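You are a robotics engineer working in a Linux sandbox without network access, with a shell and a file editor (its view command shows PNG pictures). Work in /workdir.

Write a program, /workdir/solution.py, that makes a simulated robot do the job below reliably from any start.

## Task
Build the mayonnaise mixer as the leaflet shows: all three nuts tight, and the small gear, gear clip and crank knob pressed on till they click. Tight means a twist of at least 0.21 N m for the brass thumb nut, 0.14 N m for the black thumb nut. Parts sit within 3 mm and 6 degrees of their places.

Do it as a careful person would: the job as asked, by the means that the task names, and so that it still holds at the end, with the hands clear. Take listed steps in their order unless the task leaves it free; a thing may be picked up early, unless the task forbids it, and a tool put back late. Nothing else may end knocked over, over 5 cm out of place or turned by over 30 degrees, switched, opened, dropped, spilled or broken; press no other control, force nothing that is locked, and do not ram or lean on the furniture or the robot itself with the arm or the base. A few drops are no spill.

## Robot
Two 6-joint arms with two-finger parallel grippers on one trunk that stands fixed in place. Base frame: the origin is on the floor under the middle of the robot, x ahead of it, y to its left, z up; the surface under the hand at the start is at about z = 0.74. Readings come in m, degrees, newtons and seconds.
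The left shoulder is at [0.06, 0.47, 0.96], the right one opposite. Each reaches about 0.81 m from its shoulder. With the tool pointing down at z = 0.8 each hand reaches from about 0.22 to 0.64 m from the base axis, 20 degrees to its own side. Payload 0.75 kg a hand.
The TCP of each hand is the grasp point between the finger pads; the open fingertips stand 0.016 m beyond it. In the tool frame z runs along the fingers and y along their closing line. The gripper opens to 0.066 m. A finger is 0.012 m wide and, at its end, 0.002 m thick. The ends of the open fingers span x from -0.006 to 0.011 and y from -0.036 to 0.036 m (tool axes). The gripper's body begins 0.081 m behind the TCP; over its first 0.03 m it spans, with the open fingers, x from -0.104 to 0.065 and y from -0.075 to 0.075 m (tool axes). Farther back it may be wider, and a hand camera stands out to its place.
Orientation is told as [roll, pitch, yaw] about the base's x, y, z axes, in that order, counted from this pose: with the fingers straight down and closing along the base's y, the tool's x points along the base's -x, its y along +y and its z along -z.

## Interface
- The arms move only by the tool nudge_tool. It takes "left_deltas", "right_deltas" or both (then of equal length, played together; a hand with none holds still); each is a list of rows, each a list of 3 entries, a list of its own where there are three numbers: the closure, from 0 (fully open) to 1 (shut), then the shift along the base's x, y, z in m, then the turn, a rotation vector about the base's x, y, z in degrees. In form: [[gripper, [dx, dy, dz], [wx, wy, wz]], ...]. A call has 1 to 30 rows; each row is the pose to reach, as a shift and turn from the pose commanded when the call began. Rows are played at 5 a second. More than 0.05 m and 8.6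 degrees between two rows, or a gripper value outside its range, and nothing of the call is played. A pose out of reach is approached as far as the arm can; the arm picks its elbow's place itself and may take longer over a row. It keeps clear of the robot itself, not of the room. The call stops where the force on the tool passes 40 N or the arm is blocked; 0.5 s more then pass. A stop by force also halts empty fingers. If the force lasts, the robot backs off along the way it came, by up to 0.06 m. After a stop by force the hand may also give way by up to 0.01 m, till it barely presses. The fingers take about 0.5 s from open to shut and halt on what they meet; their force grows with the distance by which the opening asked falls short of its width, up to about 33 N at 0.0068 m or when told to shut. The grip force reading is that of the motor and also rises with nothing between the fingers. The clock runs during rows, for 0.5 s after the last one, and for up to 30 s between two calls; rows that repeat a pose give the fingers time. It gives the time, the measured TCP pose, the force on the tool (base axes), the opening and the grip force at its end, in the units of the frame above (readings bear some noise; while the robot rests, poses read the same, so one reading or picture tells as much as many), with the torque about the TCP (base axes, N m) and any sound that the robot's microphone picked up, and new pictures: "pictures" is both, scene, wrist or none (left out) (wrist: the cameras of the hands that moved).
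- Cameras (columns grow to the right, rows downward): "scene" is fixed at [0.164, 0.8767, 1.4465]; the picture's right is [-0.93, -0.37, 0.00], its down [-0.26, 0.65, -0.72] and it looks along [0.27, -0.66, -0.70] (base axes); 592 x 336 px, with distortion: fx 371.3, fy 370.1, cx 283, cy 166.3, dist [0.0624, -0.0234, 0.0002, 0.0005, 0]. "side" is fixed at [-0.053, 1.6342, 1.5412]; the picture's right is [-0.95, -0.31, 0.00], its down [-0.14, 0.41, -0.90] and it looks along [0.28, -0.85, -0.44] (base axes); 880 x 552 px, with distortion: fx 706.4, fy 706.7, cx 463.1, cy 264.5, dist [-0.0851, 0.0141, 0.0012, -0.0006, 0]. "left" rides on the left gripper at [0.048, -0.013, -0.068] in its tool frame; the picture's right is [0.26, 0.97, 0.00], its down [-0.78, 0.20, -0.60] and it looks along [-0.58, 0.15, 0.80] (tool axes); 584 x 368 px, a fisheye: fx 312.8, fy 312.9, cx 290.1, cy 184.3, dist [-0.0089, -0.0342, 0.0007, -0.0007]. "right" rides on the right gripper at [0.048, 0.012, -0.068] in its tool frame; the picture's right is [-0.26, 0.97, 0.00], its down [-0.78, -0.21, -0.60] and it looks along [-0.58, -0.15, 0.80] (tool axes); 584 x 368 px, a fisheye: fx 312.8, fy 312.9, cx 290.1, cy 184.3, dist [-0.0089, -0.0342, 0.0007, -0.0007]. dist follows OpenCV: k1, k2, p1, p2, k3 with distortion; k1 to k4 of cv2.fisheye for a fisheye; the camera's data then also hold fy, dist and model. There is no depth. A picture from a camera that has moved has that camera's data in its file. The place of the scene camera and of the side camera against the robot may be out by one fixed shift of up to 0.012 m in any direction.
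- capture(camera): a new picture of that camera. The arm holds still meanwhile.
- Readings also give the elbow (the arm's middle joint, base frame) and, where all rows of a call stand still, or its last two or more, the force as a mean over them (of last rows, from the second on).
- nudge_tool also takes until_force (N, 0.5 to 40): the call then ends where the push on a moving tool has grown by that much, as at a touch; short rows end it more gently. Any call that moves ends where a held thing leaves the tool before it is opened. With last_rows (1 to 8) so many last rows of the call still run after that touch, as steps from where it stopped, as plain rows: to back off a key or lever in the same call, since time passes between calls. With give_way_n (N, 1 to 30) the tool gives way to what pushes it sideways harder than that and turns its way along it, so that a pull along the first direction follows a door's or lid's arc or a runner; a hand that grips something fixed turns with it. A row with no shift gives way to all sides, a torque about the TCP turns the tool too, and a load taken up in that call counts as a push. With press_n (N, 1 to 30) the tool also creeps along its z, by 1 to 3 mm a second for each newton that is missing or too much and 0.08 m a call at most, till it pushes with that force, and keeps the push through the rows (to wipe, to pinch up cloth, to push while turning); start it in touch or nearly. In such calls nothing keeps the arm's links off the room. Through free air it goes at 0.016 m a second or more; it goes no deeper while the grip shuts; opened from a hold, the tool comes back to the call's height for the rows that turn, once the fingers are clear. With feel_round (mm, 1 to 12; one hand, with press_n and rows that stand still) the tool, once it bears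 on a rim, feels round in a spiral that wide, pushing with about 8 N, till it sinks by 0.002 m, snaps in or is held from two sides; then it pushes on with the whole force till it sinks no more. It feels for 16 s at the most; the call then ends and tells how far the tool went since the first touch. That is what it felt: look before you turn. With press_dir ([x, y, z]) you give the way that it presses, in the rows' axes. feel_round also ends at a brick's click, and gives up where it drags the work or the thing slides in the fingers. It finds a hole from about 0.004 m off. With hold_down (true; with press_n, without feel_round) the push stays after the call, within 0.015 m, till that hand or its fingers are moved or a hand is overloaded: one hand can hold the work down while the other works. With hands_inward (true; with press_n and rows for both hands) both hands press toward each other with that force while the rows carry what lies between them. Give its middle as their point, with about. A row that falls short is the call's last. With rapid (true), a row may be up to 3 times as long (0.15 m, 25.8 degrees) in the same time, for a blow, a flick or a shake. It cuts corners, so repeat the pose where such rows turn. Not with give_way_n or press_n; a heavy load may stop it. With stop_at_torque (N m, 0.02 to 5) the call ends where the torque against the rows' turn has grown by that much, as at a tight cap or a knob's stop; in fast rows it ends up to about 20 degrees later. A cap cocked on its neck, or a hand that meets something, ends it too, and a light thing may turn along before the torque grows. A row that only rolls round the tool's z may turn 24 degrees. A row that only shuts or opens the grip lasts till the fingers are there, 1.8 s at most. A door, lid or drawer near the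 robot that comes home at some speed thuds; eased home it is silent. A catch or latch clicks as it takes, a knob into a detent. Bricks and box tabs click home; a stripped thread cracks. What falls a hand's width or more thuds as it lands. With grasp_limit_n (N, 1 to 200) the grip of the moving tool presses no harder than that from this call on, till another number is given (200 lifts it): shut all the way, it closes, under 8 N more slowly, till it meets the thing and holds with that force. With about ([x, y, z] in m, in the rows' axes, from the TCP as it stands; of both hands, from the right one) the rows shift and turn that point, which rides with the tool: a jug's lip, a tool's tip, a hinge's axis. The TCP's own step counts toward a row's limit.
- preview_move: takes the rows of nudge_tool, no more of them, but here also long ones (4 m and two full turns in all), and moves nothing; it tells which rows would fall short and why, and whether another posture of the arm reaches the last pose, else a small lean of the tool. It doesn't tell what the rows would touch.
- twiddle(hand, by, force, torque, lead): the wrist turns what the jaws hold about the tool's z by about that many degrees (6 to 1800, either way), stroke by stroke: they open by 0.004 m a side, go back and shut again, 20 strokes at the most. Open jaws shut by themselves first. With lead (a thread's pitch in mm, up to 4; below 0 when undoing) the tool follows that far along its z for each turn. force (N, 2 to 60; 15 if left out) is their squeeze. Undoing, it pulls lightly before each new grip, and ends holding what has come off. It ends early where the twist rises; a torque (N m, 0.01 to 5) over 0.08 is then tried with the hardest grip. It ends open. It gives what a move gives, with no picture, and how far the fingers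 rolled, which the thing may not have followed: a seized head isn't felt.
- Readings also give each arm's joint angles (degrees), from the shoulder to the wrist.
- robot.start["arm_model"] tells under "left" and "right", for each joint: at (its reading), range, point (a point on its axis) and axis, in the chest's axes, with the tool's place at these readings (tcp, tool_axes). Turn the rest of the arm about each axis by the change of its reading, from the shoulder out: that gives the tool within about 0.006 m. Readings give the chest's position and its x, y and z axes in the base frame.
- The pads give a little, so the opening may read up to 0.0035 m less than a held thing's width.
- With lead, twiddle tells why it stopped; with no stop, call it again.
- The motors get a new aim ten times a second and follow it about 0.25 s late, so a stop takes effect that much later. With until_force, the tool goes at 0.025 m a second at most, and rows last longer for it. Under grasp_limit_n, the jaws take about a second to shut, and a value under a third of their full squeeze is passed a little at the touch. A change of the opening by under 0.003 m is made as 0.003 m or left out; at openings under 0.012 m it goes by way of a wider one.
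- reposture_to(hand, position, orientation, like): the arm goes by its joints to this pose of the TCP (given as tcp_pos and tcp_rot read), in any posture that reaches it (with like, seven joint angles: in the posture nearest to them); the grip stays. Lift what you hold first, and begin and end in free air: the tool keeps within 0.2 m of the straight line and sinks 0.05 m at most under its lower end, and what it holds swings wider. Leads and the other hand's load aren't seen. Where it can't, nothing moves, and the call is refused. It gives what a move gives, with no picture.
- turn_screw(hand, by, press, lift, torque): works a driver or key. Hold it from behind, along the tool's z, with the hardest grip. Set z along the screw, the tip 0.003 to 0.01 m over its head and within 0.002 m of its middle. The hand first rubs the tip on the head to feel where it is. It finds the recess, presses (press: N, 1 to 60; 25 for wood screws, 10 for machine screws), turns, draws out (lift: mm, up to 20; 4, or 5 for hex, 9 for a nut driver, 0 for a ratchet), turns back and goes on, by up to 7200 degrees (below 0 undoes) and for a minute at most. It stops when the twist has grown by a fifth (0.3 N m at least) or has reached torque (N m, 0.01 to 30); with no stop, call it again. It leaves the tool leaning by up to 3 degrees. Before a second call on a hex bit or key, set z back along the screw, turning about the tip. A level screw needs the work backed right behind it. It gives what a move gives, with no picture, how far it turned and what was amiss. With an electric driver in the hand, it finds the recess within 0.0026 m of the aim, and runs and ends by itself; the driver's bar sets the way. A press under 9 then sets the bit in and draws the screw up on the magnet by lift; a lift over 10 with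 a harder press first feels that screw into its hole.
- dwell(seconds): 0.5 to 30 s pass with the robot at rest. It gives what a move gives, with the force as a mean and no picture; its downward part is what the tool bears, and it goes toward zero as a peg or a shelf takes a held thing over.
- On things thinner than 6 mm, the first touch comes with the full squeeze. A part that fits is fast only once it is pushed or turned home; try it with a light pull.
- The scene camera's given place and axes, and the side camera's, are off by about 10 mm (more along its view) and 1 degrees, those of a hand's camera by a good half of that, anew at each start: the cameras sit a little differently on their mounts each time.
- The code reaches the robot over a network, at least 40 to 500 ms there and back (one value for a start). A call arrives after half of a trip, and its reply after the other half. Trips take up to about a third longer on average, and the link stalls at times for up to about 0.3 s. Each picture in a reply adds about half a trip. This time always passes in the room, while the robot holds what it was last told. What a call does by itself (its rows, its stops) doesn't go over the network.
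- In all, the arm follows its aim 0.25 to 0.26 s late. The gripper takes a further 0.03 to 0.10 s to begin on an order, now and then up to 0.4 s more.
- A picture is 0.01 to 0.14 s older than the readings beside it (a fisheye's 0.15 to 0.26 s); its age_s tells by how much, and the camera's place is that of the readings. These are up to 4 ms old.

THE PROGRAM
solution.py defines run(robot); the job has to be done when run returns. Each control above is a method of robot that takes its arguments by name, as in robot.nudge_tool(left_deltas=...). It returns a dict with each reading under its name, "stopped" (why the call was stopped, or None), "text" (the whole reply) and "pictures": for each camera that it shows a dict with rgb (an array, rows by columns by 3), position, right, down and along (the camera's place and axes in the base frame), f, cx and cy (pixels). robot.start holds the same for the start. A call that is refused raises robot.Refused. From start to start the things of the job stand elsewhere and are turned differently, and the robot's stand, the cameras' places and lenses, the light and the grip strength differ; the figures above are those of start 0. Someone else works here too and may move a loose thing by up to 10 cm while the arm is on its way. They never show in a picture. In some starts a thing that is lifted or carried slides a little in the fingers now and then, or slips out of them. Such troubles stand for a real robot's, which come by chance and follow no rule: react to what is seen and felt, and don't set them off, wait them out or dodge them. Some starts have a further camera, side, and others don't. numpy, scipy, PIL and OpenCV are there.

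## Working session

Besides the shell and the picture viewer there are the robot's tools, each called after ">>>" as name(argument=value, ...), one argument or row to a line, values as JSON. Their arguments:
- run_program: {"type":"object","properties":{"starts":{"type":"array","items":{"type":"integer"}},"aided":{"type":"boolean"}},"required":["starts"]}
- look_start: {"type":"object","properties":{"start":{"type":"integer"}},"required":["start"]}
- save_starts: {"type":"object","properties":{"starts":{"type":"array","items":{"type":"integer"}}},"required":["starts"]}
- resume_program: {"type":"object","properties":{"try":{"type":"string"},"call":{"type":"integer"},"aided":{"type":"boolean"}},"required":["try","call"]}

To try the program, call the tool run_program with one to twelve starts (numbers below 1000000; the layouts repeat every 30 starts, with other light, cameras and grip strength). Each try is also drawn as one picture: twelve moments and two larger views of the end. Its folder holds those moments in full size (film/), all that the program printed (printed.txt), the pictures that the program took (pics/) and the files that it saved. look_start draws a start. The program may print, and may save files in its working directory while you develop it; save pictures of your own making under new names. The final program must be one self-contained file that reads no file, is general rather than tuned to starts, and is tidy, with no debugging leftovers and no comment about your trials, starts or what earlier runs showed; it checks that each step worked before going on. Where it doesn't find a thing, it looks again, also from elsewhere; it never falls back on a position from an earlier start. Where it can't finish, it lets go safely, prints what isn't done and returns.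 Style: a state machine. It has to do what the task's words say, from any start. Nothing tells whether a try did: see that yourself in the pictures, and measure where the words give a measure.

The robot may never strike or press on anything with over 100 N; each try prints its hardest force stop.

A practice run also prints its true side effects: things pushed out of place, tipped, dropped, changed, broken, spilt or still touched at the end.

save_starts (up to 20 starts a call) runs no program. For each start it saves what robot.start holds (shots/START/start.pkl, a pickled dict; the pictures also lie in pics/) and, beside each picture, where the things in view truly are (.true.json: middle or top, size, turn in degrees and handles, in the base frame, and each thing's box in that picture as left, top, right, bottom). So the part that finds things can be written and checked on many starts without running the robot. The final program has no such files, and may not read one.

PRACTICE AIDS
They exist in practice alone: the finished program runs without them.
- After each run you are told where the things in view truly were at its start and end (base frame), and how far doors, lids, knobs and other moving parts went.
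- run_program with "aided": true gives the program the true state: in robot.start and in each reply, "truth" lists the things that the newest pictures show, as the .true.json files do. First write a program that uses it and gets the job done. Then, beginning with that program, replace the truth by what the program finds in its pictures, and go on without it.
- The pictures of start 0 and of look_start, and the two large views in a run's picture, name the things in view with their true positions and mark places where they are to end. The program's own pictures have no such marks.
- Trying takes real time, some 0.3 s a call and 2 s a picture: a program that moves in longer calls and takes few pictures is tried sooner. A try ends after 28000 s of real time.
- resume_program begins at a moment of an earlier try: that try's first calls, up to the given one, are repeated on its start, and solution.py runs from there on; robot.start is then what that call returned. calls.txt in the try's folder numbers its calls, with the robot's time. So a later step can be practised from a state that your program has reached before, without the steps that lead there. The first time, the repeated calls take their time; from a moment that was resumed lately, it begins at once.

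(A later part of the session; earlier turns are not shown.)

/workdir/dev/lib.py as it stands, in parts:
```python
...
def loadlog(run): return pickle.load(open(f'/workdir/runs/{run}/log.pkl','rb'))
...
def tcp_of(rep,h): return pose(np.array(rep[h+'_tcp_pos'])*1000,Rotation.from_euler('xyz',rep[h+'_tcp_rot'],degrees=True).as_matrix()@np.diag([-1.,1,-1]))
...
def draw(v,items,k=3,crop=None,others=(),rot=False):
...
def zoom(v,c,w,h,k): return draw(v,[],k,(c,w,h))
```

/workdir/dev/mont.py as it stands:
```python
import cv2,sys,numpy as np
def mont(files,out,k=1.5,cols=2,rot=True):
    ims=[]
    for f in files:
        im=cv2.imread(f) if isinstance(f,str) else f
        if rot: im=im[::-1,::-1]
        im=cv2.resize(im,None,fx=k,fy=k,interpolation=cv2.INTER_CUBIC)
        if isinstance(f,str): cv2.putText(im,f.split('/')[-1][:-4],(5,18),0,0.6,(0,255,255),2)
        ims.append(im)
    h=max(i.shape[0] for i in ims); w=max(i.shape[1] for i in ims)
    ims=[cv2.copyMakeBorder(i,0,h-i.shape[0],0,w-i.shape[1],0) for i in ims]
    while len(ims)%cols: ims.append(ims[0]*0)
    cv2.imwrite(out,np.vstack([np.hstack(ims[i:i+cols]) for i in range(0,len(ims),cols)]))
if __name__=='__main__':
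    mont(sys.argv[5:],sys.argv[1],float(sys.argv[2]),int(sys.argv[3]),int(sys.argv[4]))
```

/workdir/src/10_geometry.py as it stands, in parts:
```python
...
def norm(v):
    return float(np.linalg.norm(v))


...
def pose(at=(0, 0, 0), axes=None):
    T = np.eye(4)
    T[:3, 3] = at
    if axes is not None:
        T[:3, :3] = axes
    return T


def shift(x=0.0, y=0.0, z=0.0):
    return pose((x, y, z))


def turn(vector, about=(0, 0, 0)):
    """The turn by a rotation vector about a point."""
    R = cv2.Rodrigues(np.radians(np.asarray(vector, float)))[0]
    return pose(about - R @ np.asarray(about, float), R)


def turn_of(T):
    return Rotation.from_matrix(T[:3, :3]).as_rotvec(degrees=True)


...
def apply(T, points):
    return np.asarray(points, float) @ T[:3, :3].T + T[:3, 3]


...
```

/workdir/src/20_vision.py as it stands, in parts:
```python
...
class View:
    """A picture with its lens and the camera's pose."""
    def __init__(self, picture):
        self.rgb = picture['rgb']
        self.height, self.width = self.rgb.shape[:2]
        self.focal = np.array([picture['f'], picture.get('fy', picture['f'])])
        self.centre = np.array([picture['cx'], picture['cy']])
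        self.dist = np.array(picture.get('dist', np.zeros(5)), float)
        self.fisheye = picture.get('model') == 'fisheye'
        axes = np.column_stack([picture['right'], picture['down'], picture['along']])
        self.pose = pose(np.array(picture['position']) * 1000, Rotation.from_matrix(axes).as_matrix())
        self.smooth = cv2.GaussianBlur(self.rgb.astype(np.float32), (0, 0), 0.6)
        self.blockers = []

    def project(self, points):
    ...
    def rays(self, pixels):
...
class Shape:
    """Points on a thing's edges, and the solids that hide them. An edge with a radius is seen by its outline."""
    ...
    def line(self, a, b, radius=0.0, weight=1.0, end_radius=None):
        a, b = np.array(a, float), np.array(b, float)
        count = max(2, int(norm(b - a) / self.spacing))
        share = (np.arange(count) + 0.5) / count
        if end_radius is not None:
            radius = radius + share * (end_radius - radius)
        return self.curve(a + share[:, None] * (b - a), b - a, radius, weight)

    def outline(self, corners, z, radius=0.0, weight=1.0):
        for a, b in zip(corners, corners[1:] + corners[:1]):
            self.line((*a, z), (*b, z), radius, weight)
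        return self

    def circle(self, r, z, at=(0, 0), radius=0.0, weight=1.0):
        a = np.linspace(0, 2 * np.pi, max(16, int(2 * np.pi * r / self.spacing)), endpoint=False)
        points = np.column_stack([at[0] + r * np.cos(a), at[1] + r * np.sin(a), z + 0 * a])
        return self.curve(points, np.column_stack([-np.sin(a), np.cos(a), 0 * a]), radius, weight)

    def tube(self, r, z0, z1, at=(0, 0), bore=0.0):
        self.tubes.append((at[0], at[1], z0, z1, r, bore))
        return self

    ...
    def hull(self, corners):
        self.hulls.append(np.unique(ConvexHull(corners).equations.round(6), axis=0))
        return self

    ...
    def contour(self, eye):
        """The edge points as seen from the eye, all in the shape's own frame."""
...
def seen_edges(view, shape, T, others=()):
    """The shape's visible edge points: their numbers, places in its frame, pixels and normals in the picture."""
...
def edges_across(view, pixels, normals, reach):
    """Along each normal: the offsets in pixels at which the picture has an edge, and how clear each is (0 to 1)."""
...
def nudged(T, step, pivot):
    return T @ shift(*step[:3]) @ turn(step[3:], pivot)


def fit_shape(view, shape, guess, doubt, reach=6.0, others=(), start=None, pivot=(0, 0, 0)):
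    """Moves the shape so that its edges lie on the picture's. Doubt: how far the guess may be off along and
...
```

```bash
cd /workdir && cat >> dev/lib.py <<'E'
def bundle(obs,poses,doubt,make,par,sig,widths=(8,5,3,2,2,2),centres=None,verbose=True,minscore=0):
    """obs: (view,pose index,arg,others); make(par,arg)->Shape; sig: prior sd of the free parameters"""
    free=list(sig); par=dict(par); p0=dict(par); poses=[T.copy() for T in poses]; centres=centres or [T.copy() for T in poses]
    nf=len(free); N=nf+6*len(poses)
    for width in widths:
        rows=[]; cache={}
        for v,j,arg,oth in obs:
            key=repr(arg)
            if key not in cache:
                s=make(par,arg); alt=[]
                for k in free:
                    for e in (1e-3,-1e-3):
                        a=make({**par,k:par[k]+e},arg)
                        if len(a.edges)==len(s.edges): break
                    alt.append((a,e))
                cache[key]=(s,alt)
            s,alt=cache[key]; T=poses[j]
            i,P,uv,n=seen_edges(v,s,T,oth)
            if len(i)<8: rows.append(None); continue
            eye=apply(inv(T),v.pose[:3,3])
            J=[((v.project(apply(T,a.contour(eye)[i]))-uv)*n).sum(1)/e if not np.array_equal(a.edges,s.edges) else np.zeros(len(i)) for a,e in alt]
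            J+=[((v.project(apply(nudged(T,st,np.zeros(3)),P))-uv)*n).sum(1)/.01 for st in .01*np.eye(6)]
            o,c=edges_across(v,uv,n,np.ceil(width+1))
            rows.append((np.r_[np.arange(nf),nf+6*j+np.arange(6)],np.array(J).T,o,c,s.edges[i,7]*min(1,300/len(i))))
        pr=np.r_[[1/sig[k]**2 for k in free],np.tile(1/np.square(np.array(doubt)+1e-3),len(poses))]
        so=np.r_[[par[k]-p0[k] for k in free],np.concatenate([np.r_[(inv(C)@T)[:3,3],turn_of(inv(C)@T)] for C,T in zip(centres,poses)])]
        x=np.zeros(N)
        for sg in np.geomspace(width/2,max(width/4.5,.45),5):
            H=np.diag(pr); b=-pr*(so+x)
            for r in rows:
                if r is None: continue
                ix,J,o,c,w=r; m=o-(J@x[ix])[:,None]; l=c*np.exp(-.5*(m/sg)**2); t=l.sum(1); tr=w/(t+.25)/sg**2
                H[np.ix_(ix,ix)]+=(J*(tr*t)[:,None]).T@J; b[ix]+=J.T@(tr*(l*m).sum(1))
            x+=np.linalg.solve(H,b)
        for a,k in enumerate(free): par[k]+=x[a]
        poses=[nudged(T,x[nf+6*j:nf+6*j+6],np.zeros(3)) for j,T in enumerate(poses)]
    sc=np.array([0 if r is None else ((np.minimum(1.6*r[3],1)*np.exp(-.5*((r[2]-(r[1]@x[r[0]])[:,None])/.8)**2)).max(1)@r[4]/r[4].sum()) for r in rows])
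    sd=np.sqrt(np.diag(np.linalg.inv(H)))
    if verbose: print(' '.join(f'{k}={par[k]:.2f}({sd[a]:.2f})' for a,k in enumerate(free))); print('scores',np.percentile(sc,[0,10,50,90]))
    return par,poses,sc
def runviews(run,cam):
    out=[]
    for f in sorted(glob.glob(f'/workdir/runs/{run}/pics/*_{cam}.png')):
        p=json.load(open(f[:-3]+'json')); p['rgb']=cv2.imread(f)[:,:,::-1].copy(); out.append(View(p))
    return out
def shot(s): return pickle.load(open(f'/workdir/shots/{s}/start.pkl','rb'))
def nominal_mount(h):
    s=1 if h=='left' else -1
    r=np.array([s*np.sin(np.radians(15)),np.cos(np.radians(15)),0]); w=np.array([-r[1],r[0],0])
    t=np.radians(36.9); return pose((48,-12.5*s,-68),np.column_stack([r,w*np.cos(t)-Z*np.sin(t),w*np.sin(t)+Z*np.cos(t)]))
E
python3 - <<'E'
exec(open('dev/lib.py').read())
for h in('left','right'):
    M=[inv(tcp_of(shot(s),h))@View(shot(s)['pictures'][h]).pose for s in range(30)]
    d=np.array([np.r_[m[:3,3],turn_of(inv(nominal_mount(h))@m)] for m in M]); print(h,d.mean(0),d.std(0))
print([ (round(shot(s)['pictures']['left']['f']),round(shot(s)['pictures']['left']['cx']),shot(s)['pictures']['left']['rgb'].shape[:2]) for s in range(8)])
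# triangulate by hand from the start-6 sequence
V=runviews('006_start6','left')[1:7]; M=nominal_mount('left')
pts={'tipnear+':[(413,157),(396,153),(378,148),(357,141),(336,136)],'tipfar+':[(401,181),(384,177),(366,172),(346,167),(326,162)],
 'knee_in+':[(530,272),(510,272),(492,270),(470,263),(450,260)],'knee_out+':[(541,263),(540,265),(540,266),(535,264),(526,261)]}
op=[66,52.8,39.6,26.4,13.2]
for k,uv in pts.items():
    A=np.zeros((3,3));b=np.zeros(3)
    for v,u,o in zip(V,uv,op):
        v.pose=shift(0,-o/2,0)@M; d=v.rays(np.array(u,float)); Pm=np.eye(3)-np.outer(d,d); A+=Pm; b+=Pm@v.pose[:3,3]
    print(k,np.linalg.solve(A,b))
ims=[]
for i in (0,4,5):
    v=V[i]; v.rgb=(255*np.clip(v.rgb/140,0,1)**0.7).astype(np.uint8); im=zoom(v,(380,230),400,280,2.3); ims.append(im)
mont(ims[:2],'v/a.png',1,2,0)
E
```

```text
left [ 47.77 -12.58 -67.34   0.26  -0.09   0.13] [0.86 0.9  0.22 0.06 0.05 0.06]
right [ 47.38  12.37 -68.34   0.26   0.1   -0.13] [1.06 0.64 1.33 0.06 0.05 0.07]
[(313, 290, (368, 584)), (313, 290, (368, 584)), (313, 290, (368, 584)), (313, 290, (368, 584)), (313, 290, (368, 584)), (313, 290, (368, 584)), (313, 290, (368, 584)), (313, 290, (368, 584))]
tipnear+ [10.79  4.61 11.11]
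tipfar+ [ 1.69  4.46 10.65]
knee_in+ [ 17.8   15.72 -39.03]
knee_out+ [-32.64 147.62  15.61]
```

View /workdir/v/a.png

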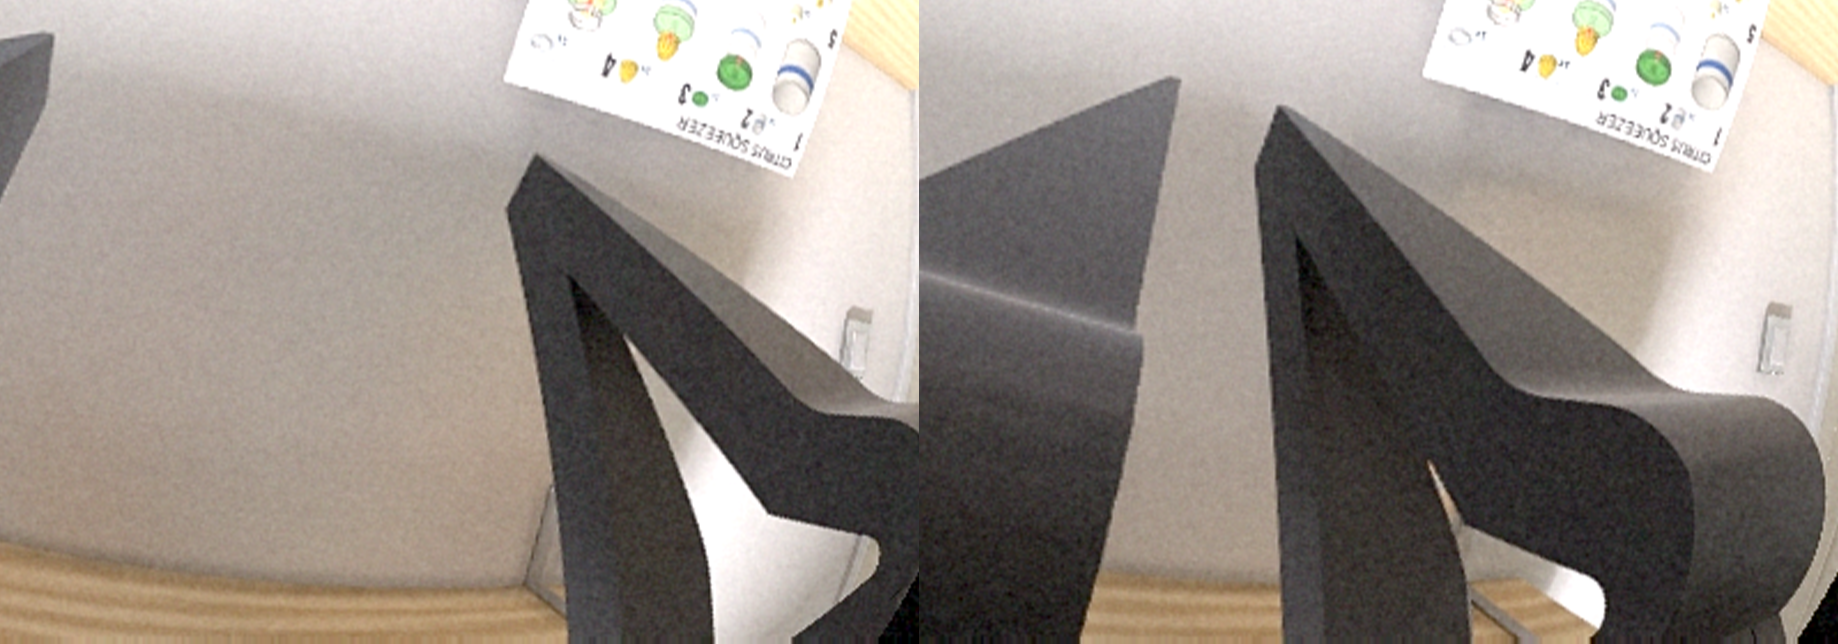

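```bash
cd /workdir && cat > dev/cal_finger.py <<'E'
exec(open('/workdir/dev/lib.py').read())
def make(p,op):
    s=Shape(1.5)
    for sg in (1,-1):
        P=lambda x,y,z:np.array([x,sg*(y+op/2),z])
        a,b=P(p['xn'],p['y0'],p['zt']),P(p['xf'],p['y0'],p['zt']); a2,b2=P(p['xn'],p['y0']+p['th'],p['zt']),P(p['xf'],p['y0']+p['th'],p['zt'])
        ni,no,fi=P(p['nx'],p['niy'],-24),P(p['nx'],p['noy'],-24),P(p['fx'],p['fiy'],-40)
        cam=-12.5 if HAND[0]=='left' else 12.5
        s.line(a,b,weight=2); s.line(a2,no); s.line(b,fi); s.line(a,ni,weight=.5); s.line(a,a2)
        s.hull([a,b,a2,b2,ni,no,fi,P(p['fx'],p['noy']+5,-40)])
    return s
HAND=['left']
par=dict(xn=5,xf=-4,zt=16,y0=0,th=1.5,nx=13,niy=4,noy=16,fx=-16,fiy=6)
obs=[];poses=[];cen=[]
ops=[66,52.8,39.6,26.4,13.2]
def coarse(v,s,T0):
    best=None
    for dx in (-6,0,6):
        for dy in (-6,0,6):
            f=fit_shape(v,s,T0,[6,6,6,.7,.7,.7],reach=14,start=T0@shift(dx,dy,0))
            if best is None or f.score>best.score: best=f
    return best
s66=make(par,66)
for run in('006_start6','006_start0'):
    for h in('left','right'):
        V=runviews(run,h)[1:6]
        for v in V: v.pose=nominal_mount(h)
        poses.append(coarse(V[0],s66,np.eye(4)).pose)
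        for v,o in zip(V,ops): obs.append((v,len(poses)-1,o,()))
sig=dict(xn=3,xf=3,zt=3,y0=2,th=1,nx=6,niy=6,noy=6,fx=6,fiy=6)
par,poses,sc=bundle(obs,poses,[5,5,5,.6,.6,.6],make,par,sig,widths=(20,14,10,8,5,3,2,2),centres=[np.eye(4)]*len(poses))
print(sc)
s66=make(par,66)
for s in range(30):
    for h in('left','right'):
        v=View(shot(s)['pictures'][h]); v.pose=nominal_mount(h)
        f=coarse(v,s66,np.eye(4)); poses.append(f.pose); obs.append((v,len(poses)-1,66,()))
par,poses,sc=bundle(obs,poses,[4,4,4,.5,.5,.5],make,par,sig,widths=(5,3,2,2,2),centres=[np.eye(4)]*len(poses))
D=np.array([np.r_[T[:3,3],turn_of(T)] for T in poses]); print(D.mean(0),D.std(0),np.abs(D).max(0)); print(sc)
print(D[4::2].mean(0),D[5::2].mean(0))
ims=[]
for i in (0,4,12,21):
    v,j,o,_=obs[i]; v.rgb=(255*np.clip(v.rgb/160,0,1)**0.7).astype(np.uint8); ims.append(draw(v,[(make(par,o),poses[j])],1.9,((300,220),480,280)))
mont(ims,'v/a.png',1,2,0)
E
time python3 dev/cal_finger.py
```

```text
xn=7.06(1.51) xf=-4.56(1.51) zt=14.70(1.89) y0=-0.28(0.01) th=1.73(0.04) nx=14.58(1.56) niy=3.56(0.19) noy=18.65(0.85) fx=-11.85(1.55) fiy=5.25(0.19)
scores [0.49 0.54 0.58 0.68]
[0.58 0.62 0.55 0.63 0.69 0.55 0.55 0.49 0.61 0.8  0.59 0.6  0.55 0.61 0.68 0.56 0.57 0.5  0.55 0.67]
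xn=8.52(0.48) xf=-2.92(0.48) zt=15.17(0.49) y0=-0.27(0.01) th=1.62(0.02) nx=16.29(0.49) niy=3.66(0.06) noy=18.86(0.23) fx=-10.34(0.49) fiy=5.27(0.06)
scores [0.38 0.48 0.56 0.61]
[ 0.11  0.61  0.03 -0.01 -0.06  0.01] [4.42 3.61 5.11 0.37 0.36 0.46] [11.43  9.29 12.82  1.29  1.34  1.6 ]
[0.58 0.61 0.54 0.63 0.7  0.55 0.55 0.5  0.61 0.79 0.59 0.61 0.55 0.6  0.68 0.56 0.57 0.5  0.55 0.67 0.61 0.56 0.6  0.47 0.56 0.47 0.56 0.6  0.55 0.47 0.47 0.57 0.59
 0.56 0.53 0.4  0.57 0.54 0.58 0.55 0.6  0.59 0.4  0.55 0.61 0.48 0.61 0.6  0.57 0.54 0.58 0.53 0.55 0.56 0.38 0.56 0.54 0.53 0.58 0.56 0.62 0.5  0.55 0.5  0.47 0.53
 0.6  0.56 0.54 0.49 0.61 0.49 0.58 0.54 0.59 0.54 0.57 0.54 0.6  0.53]
[ 0.29  0.11  0.5  -0.15 -0.04 -0.16] [-0.13  1.16 -0.27  0.13 -0.07  0.21]
real	0m8.204s
user	0m8.117s
sys	0m0.348s
```

View /workdir/v/a.png

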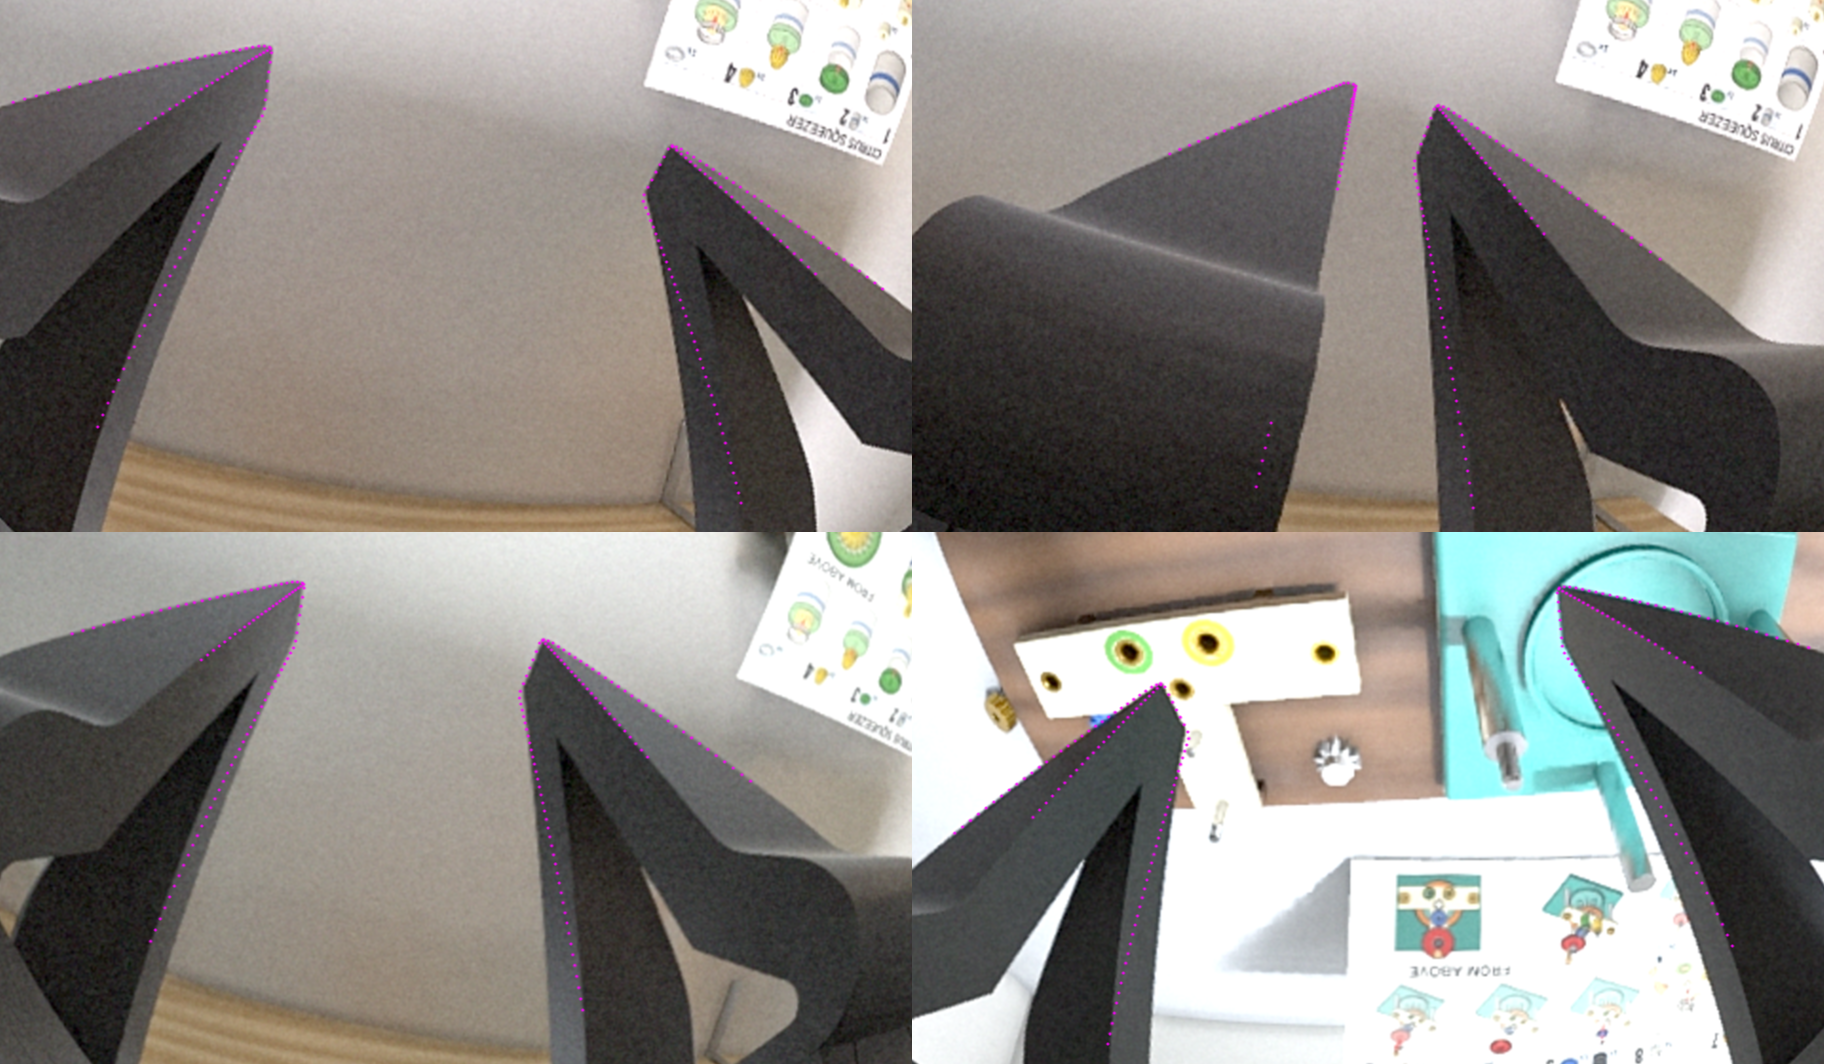

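```bash
cd /workdir && sed -i 's/^par=dict(xn=5.*/par=dict(xn=8.5,xf=-3,zt=15.5,y0=0,th=1.6,nx=16.3,niy=3,noy=18.8,fx=-14,fiy=3)/' dev/cal_finger.py && sed -i 's/^print(sc)$//; s/; print(sc)$//' dev/cal_finger.py && python3 dev/cal_finger.py
```

```text
xn=8.73(1.51) xf=-1.14(1.51) zt=14.28(1.88) y0=-0.25(0.01) th=1.75(0.04) nx=16.18(1.57) niy=3.64(0.19) noy=18.74(0.85) fx=-20.76(1.67) fiy=5.21(0.19)
scores [0.65 0.7  0.82 0.91]
xn=8.87(0.48) xf=-1.01(0.48) zt=14.43(0.49) y0=-0.22(0.01) th=1.63(0.02) nx=16.42(0.49) niy=3.88(0.06) noy=18.91(0.23) fx=-20.27(0.52) fiy=5.11(0.05)
scores [0.63 0.75 0.87 0.91]
[ 0.01  0.6   0.03  0.06 -0.02 -0.01] [4.45 3.61 5.17 0.35 0.32 0.54] [ 9.71  9.22 13.47  0.85  0.75  2.74]
[ 0.2   0.22  0.49  0.1  -0.02 -0.05] [-0.18  1.01 -0.38  0.03 -0.02  0.05]
```

View /workdir/v/a.png

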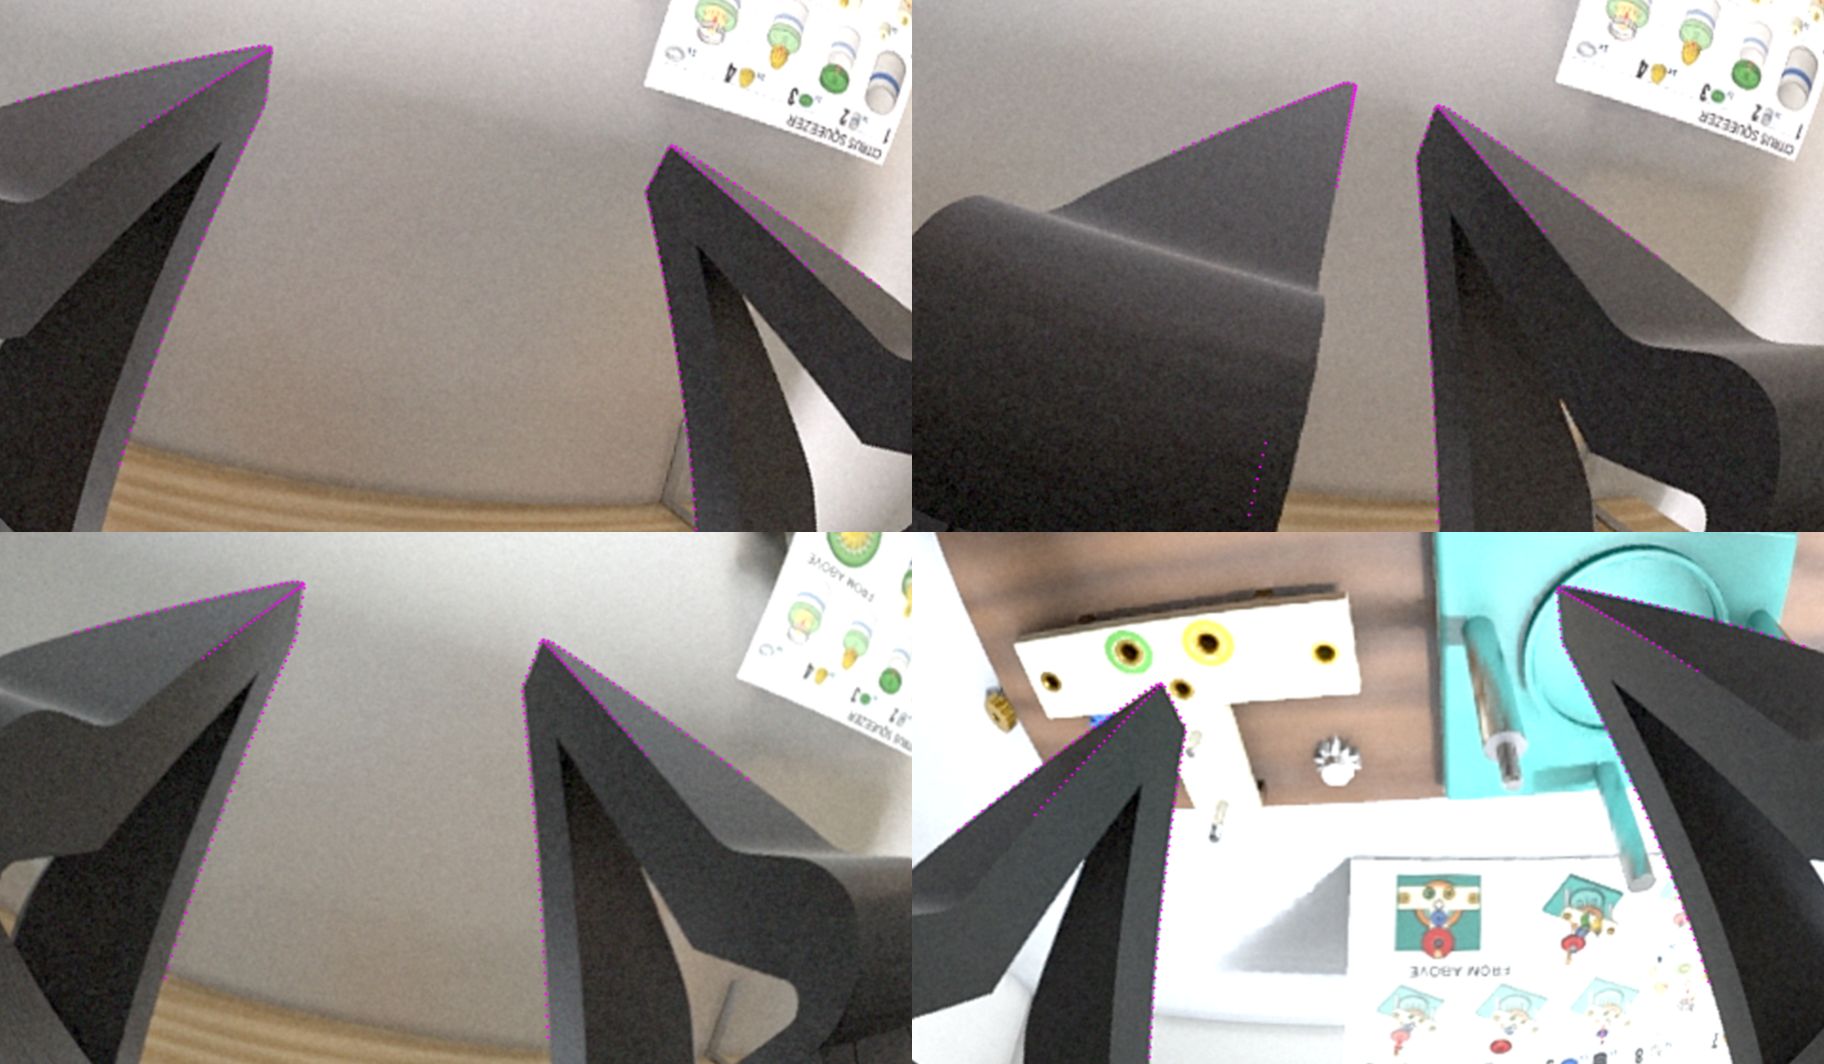

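```bash
cd /workdir && cat > src/30_shapes.py <<'E'
# ----------------------------------------------------------------------------
# The shapes of the fingers, the mixer's base and its parts.
# ----------------------------------------------------------------------------
def finger_shape(opening):
    """Both fingers in the tool frame."""
    s = Shape()
    for side in (1, -1):
        def at(x, y, z):
            return np.array([x, side * (y + opening / 2), z])
        near, far, near_out, far_out = at(8.9, -0.2, 14.4), at(-1, -0.2, 14.4), at(8.9, 1.4, 14.4), at(-1, 1.4, 14.4)
        knee, knee_out, back = at(16.4, 3.9, -24), at(16.4, 18.9, -24), at(-20.3, 5.1, -40)
        s.line(near, far, weight=2).line(near_out, knee_out).line(far, back).line(near, knee, weight=0.5)
        s.hull([near, far, near_out, far_out, knee, knee_out, back, at(-31, 8, -70), at(-31, 32, -70),
                at(19, 8, -70), at(19, 32, -70)])
        s.hull([at(x, y, z) for x, z in ((16, -24), (23, -31), (26.5, -40), (25, -52), (10, -60), (5, -30))
                for y in (4.5, 25)])
    return s


E
cat > dev/cal_base.py <<'E'
exec(open('/workdir/dev/lib.py').read())
def mountcal(v,h,op=66):
    keep=v.pose; v.pose=nominal_mount(h); s=finger_shape(op); best=None
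    for dx in (-7,0,7):
        for dy in (-7,0,7):
            f=fit_shape(v,s,np.eye(4),[5,5,5,.5,.5,.5],reach=14,start=shift(dx,dy,0))
            if best is None or f.score>best.score: best=f
    v.pose=keep; return inv(best.pose)@nominal_mount(h),best.score
def deck(p,s,z=0,at=(0,0)):
    d=Shape(2.0); t=p['dt']
    c=[(p['dx0'],-100),(p['dx1'],-100),(p['dx1'],-p['dw']),(p['dx2'],-p['dw']),(p['dx2'],p['dw']),(p['dx1'],p['dw']),(p['dx1'],100),(p['dx0'],100)]
    d.outline(c,t).outline(c,0,weight=.3).box(p['dx0'],p['dx1'],-100,100,0,t).box(p['dx1']-5,p['dx2'],-p['dw'],p['dw'],0,t)
    d.spacing=1
    for sg in(1,-1):
        d.circle(p['br'],t,(p['px'],sg*p['dpy'])).circle(p['cr'],t,(p['hx'],sg*p['hy']))
    d.circle(p['br'],t)
    d.rod(p['a1r'],t,t+p['a1h'],(p['a1'],0)).circle(p['a1r'],t+p['a1h'],(p['a1'],0),weight=.5)
    d.rod(p['a2r'],t,t+p['a2h'],(p['a2'],0))
    return s.add(d,z,at)
def make(p,arg):
    s=Shape(4.0); r=p['rr']; H=p['bh']
    if 'b' in arg:
        c=[(p['bx0']+r,-p['by']+r),(p['bx1']-r,-p['by']+r),(p['bx1']-r,p['by']-r),(p['bx0']+r,p['by']-r)]
        s.outline(c,H-r,r).outline(c,r,r).box(p['bx0']+.6,p['bx1']-.6,-p['by']+.6,p['by']-.6,.6,H-.6)
        s.spacing=2.5
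        s.circle(p['ri'],H+p['rh'],weight=.5).circle(p['ro'],H+p['rh'],weight=.5).circle(p['ri'],H,weight=.5).circle(p['ro'],H,weight=.5).tube(p['ro'],H,H+p['rh'],bore=p['ri'])
        s.spacing=1.5
        for at in((p['px'],p['py']),(p['px'],-p['py']),(p['qx'],0)):
            s.rod(p['pr'],H,p['ph'],at,weight=.5).circle(p['pr'],p['ph'],at)
            if at[1]: s.rod(p['sr'],p['ph'],p['sh'],at).circle(p['sr'],p['sh'],at,weight=.5)
        s.spacing=8
        s.outline([(p['tx0'],p['ty0']),(p['tx1'],p['ty0']),(p['tx1'],p['ty1']),(p['tx0'],p['ty1'])],0,weight=1).box(p['tx0'],p['tx1'],p['ty0'],p['ty1'],-12,0)
        s.outline([(p['tx0'],p['ty0']),(p['tx1'],p['ty0']),(p['tx1'],p['ty1']),(p['tx0'],p['ty1'])],-12,weight=1)
    if 'd' in arg: deck(p,s,p['dz'],(p['dX'],p['dY']))
    return s
par=dict(dt=10,dx0=-45,dx1=12,dx2=114,dw=22,br=8,px=-15,py=85,dpy=85,cr=15,hx=-27,hy=24,a1=32,a1r=4,a1h=16,a2=88,a2r=4,a2h=28,
  rr=2,bh=14,bx0=-80,bx1=120,by=105,ri=56,ro=60,rh=5,qx=95,pr=8,ph=105,sr=4,sh=128,tx0=-185,tx1=115,ty0=-390,ty1=390,dz=12,dX=0,dY=-240)
def getviews(run):
    out=[];M={}
    for e in loadlog(run):
        for h,pc in e['pics'].items():
            v=View(pc)
            if h not in M: M[h],sc=mountcal(v,h); print(h,'mount',sc,M[h][:3,3])
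            v.blockers=[(finger_shape(66),inv(M[h]))]; v.h=h; v.e=e; v.M=M[h]; out.append(v)
    return out
if __name__=='__main__':
    V=getviews('005_start0'); T0=shift(470,38,752); s=make(par,'bd')
    mont([draw(V[i],[(s,T0)],1.5) for i in (0,5,26,45)],'v/a.png',1,2,0)
E
python3 dev/cal_base.py
```

```text
left mount 0.8554170966610212 [ 48.32  -8.64 -71.38]
right mount 0.8666614765556401 [ 50.32  10.31 -67.43]
```

View /workdir/v/a.png

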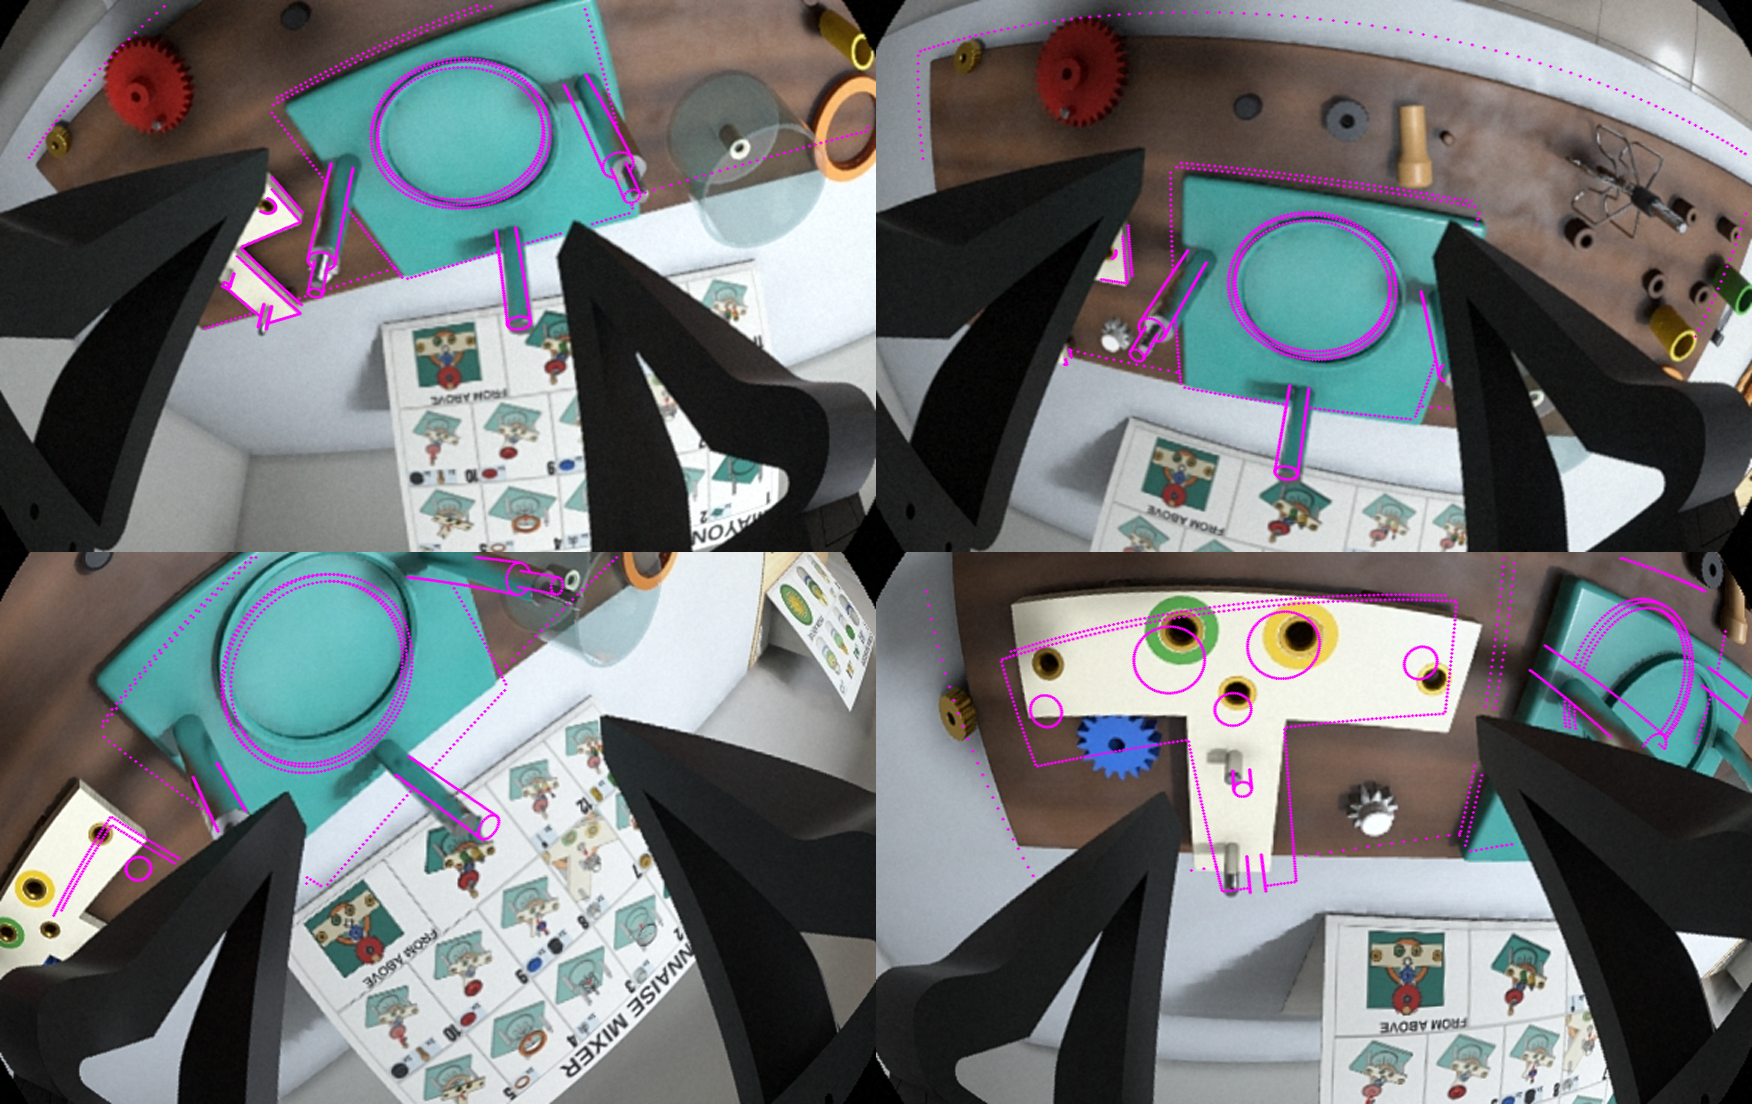

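```bash
cd /workdir && cat >> src/20_vision.py <<'E'
def edge_maps(view):
    """For eight directions: how clearly the picture has an edge across that direction at or next to each pixel."""
    if view.maps is None:
        dx, dy = (cv2.Sobel(view.smooth, cv2.CV_32F, a, 1 - a) / 8 for a in (1, 0))
        xx, xy, yy = (dx * dx).sum(2), (dx * dy).sum(2), (dy * dy).sum(2)
        view.maps = []
        for a in np.arange(8) * np.pi / 8:
            c, s = np.float32(np.cos(a)), np.float32(np.sin(a))
            across = np.maximum(c * c * xx + 2 * c * s * xy + s * s * yy, 0)
            strength = np.maximum(np.sqrt(across) - 1.5 * np.sqrt(np.maximum(xx + yy - across, 0)) - 2, 0)
            view.maps.append(cv2.GaussianBlur(cv2.dilate(strength / (strength + 8), np.ones((3, 3))), (0, 0), 1.0))
    return view.maps


def slide_shape(view, shape, T, radius, others=(), count=1):
    """Slides the shape's outline over the picture. Gives (score, pose) for the places where it matches best."""
    index, points, pixels, normals = seen_edges(view, shape, T, others)
    if len(index) < 8:
        return []
    maps, radius, skip = edge_maps(view), int(radius), max(1, len(index) // 250)
    total = np.zeros((2 * radius + 1,) * 2, np.float32)
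    bins = np.round(np.arctan2(normals[:, 1], normals[:, 0]) * 8 / np.pi).astype(int) % 8
    weights = shape.edges[index, 7]
    for (u, v), k, weight in zip(np.round(pixels[::skip]).astype(int) - radius, bins[::skip], weights[::skip]):
        patch = maps[k][max(v, 0):v + 2 * radius + 1, max(u, 0):u + 2 * radius + 1]
        total[max(-v, 0):max(-v, 0) + patch.shape[0], max(-u, 0):max(-u, 0) + patch.shape[1]] += weight * patch
    total /= weights[::skip].sum()
    rows, columns = np.nonzero(total >= cv2.dilate(total, np.ones((7, 7))))
    middle, eye = pixels.mean(0), view.pose[:3, 3]
    ray, distance = view.rays(middle), np.linalg.norm(apply(T, points) - eye, axis=1).mean()
    return [(float(total[rows[i], columns[i]]),
             pose(distance * (view.rays(middle + (columns[i] - radius, rows[i] - radius)) - ray)) @ T)
            for i in np.argsort(-total[rows, columns])[:count]]


E
sed -i 's/^        self.blockers = \[\]$/        self.blockers = []\n        self.maps = None/' src/20_vision.py
cat > dev/cal_base2.py <<'E'
__name__='x'
exec(open('/workdir/dev/cal_base.py').read())
def locate(v,s,T0):
    c=[]; tcp=tcp_of(v.e['rep'],v.h)
    for a in range(-12,13,3):
        for b in (-4,0,4):
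            c+=slide_shape(v,s,turn(a*tcp[:3,2],tcp[:3,3])@turn(b*tcp[:3,1],tcp[:3,3])@T0,50)
    c.sort(key=lambda x:-x[0])
    return max((fit_shape(v,s,T,[15,15,15,5,5,5],reach=10) for _,T in c[:4]),key=lambda f:f.score)
par.update(tx0=-170,ty0=-380,ty1=410)
sig={k:2 for k in par if k not in('dX',)}; sig.update(tx0=10,tx1=10,ty0=15,ty1=15,ph=6,sh=6,rr=.7,a2h=4,bx0=4,bx1=4,by=4,qx=4,dY=4,dX=4,py=1,dpy=1)
V=getviews('005_start0'); T0=shift(470,38,752)
for it in range(2):
    s=make(par,'bd'); F=[locate(v,s,T0) for v in V]; print(np.array([f.score for f in F]))
    par,poses,sc=bundle([(v,j,'bd',()) for j,v in enumerate(V)],[f.pose for f in F],[20,20,20,8,8,8],make,par,sig,widths=(10,8,6,4,3,2,2))
pickle.dump((par,poses),open('/workdir/dev/base_par.pkl','wb'))
s=make(par,'bd')
mont([draw(V[i],[(s,poses[i])],1.6) for i in (0,5,26,45)],'v/a.png',1,2,0)
E
time python3 dev/cal_base2.py
```

```text
left mount 0.8554170966610212 [ 48.32  -8.64 -71.38]
right mount 0.8666614765556401 [ 50.32  10.31 -67.43]
[0.46 0.54 0.54 0.45 0.5  0.5  0.49 0.53 0.45 0.48 0.43 0.53 0.49 0.55 0.44 0.45 0.54 0.5  0.56 0.49 0.41 0.52 0.42 0.47 0.41 0.43 0.49 0.48 0.49 0.49 0.48 0.56 0.46
 0.42 0.48 0.45 0.42 0.5  0.44 0.53 0.69 0.55 0.47 0.61 0.51 0.65 0.63 0.67]Traceback (most recent call last):
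  File "/workdir/dev/cal_base2.py", line 15, in <module>
    par,poses,sc=bundle([(v,j,'bd',()) for j,v in enumerate(V)],[f.pose for f in F],[20,20,20,8,8,8],make,par,sig,widths=(10,8,6,4,3,2,2))
                 ~~~~~~^^^^^^^^^^^^^^^^^^^^^^^^^^^^^^^^^^^^^^^^^^^^^^^^^^^^^^^^^^^^^^^^^^^^^^^^^^^^^^^^^^^^^^^^^^^^^^^^^^^^^^^^^^^^^^^^^^^
  File "<string>", line 54, in bundle
IndexError: index 3628 is out of bounds for axis 0 with size 3628

real	0m31.256s
user	0m30.864s
sys	0m0.395s
```

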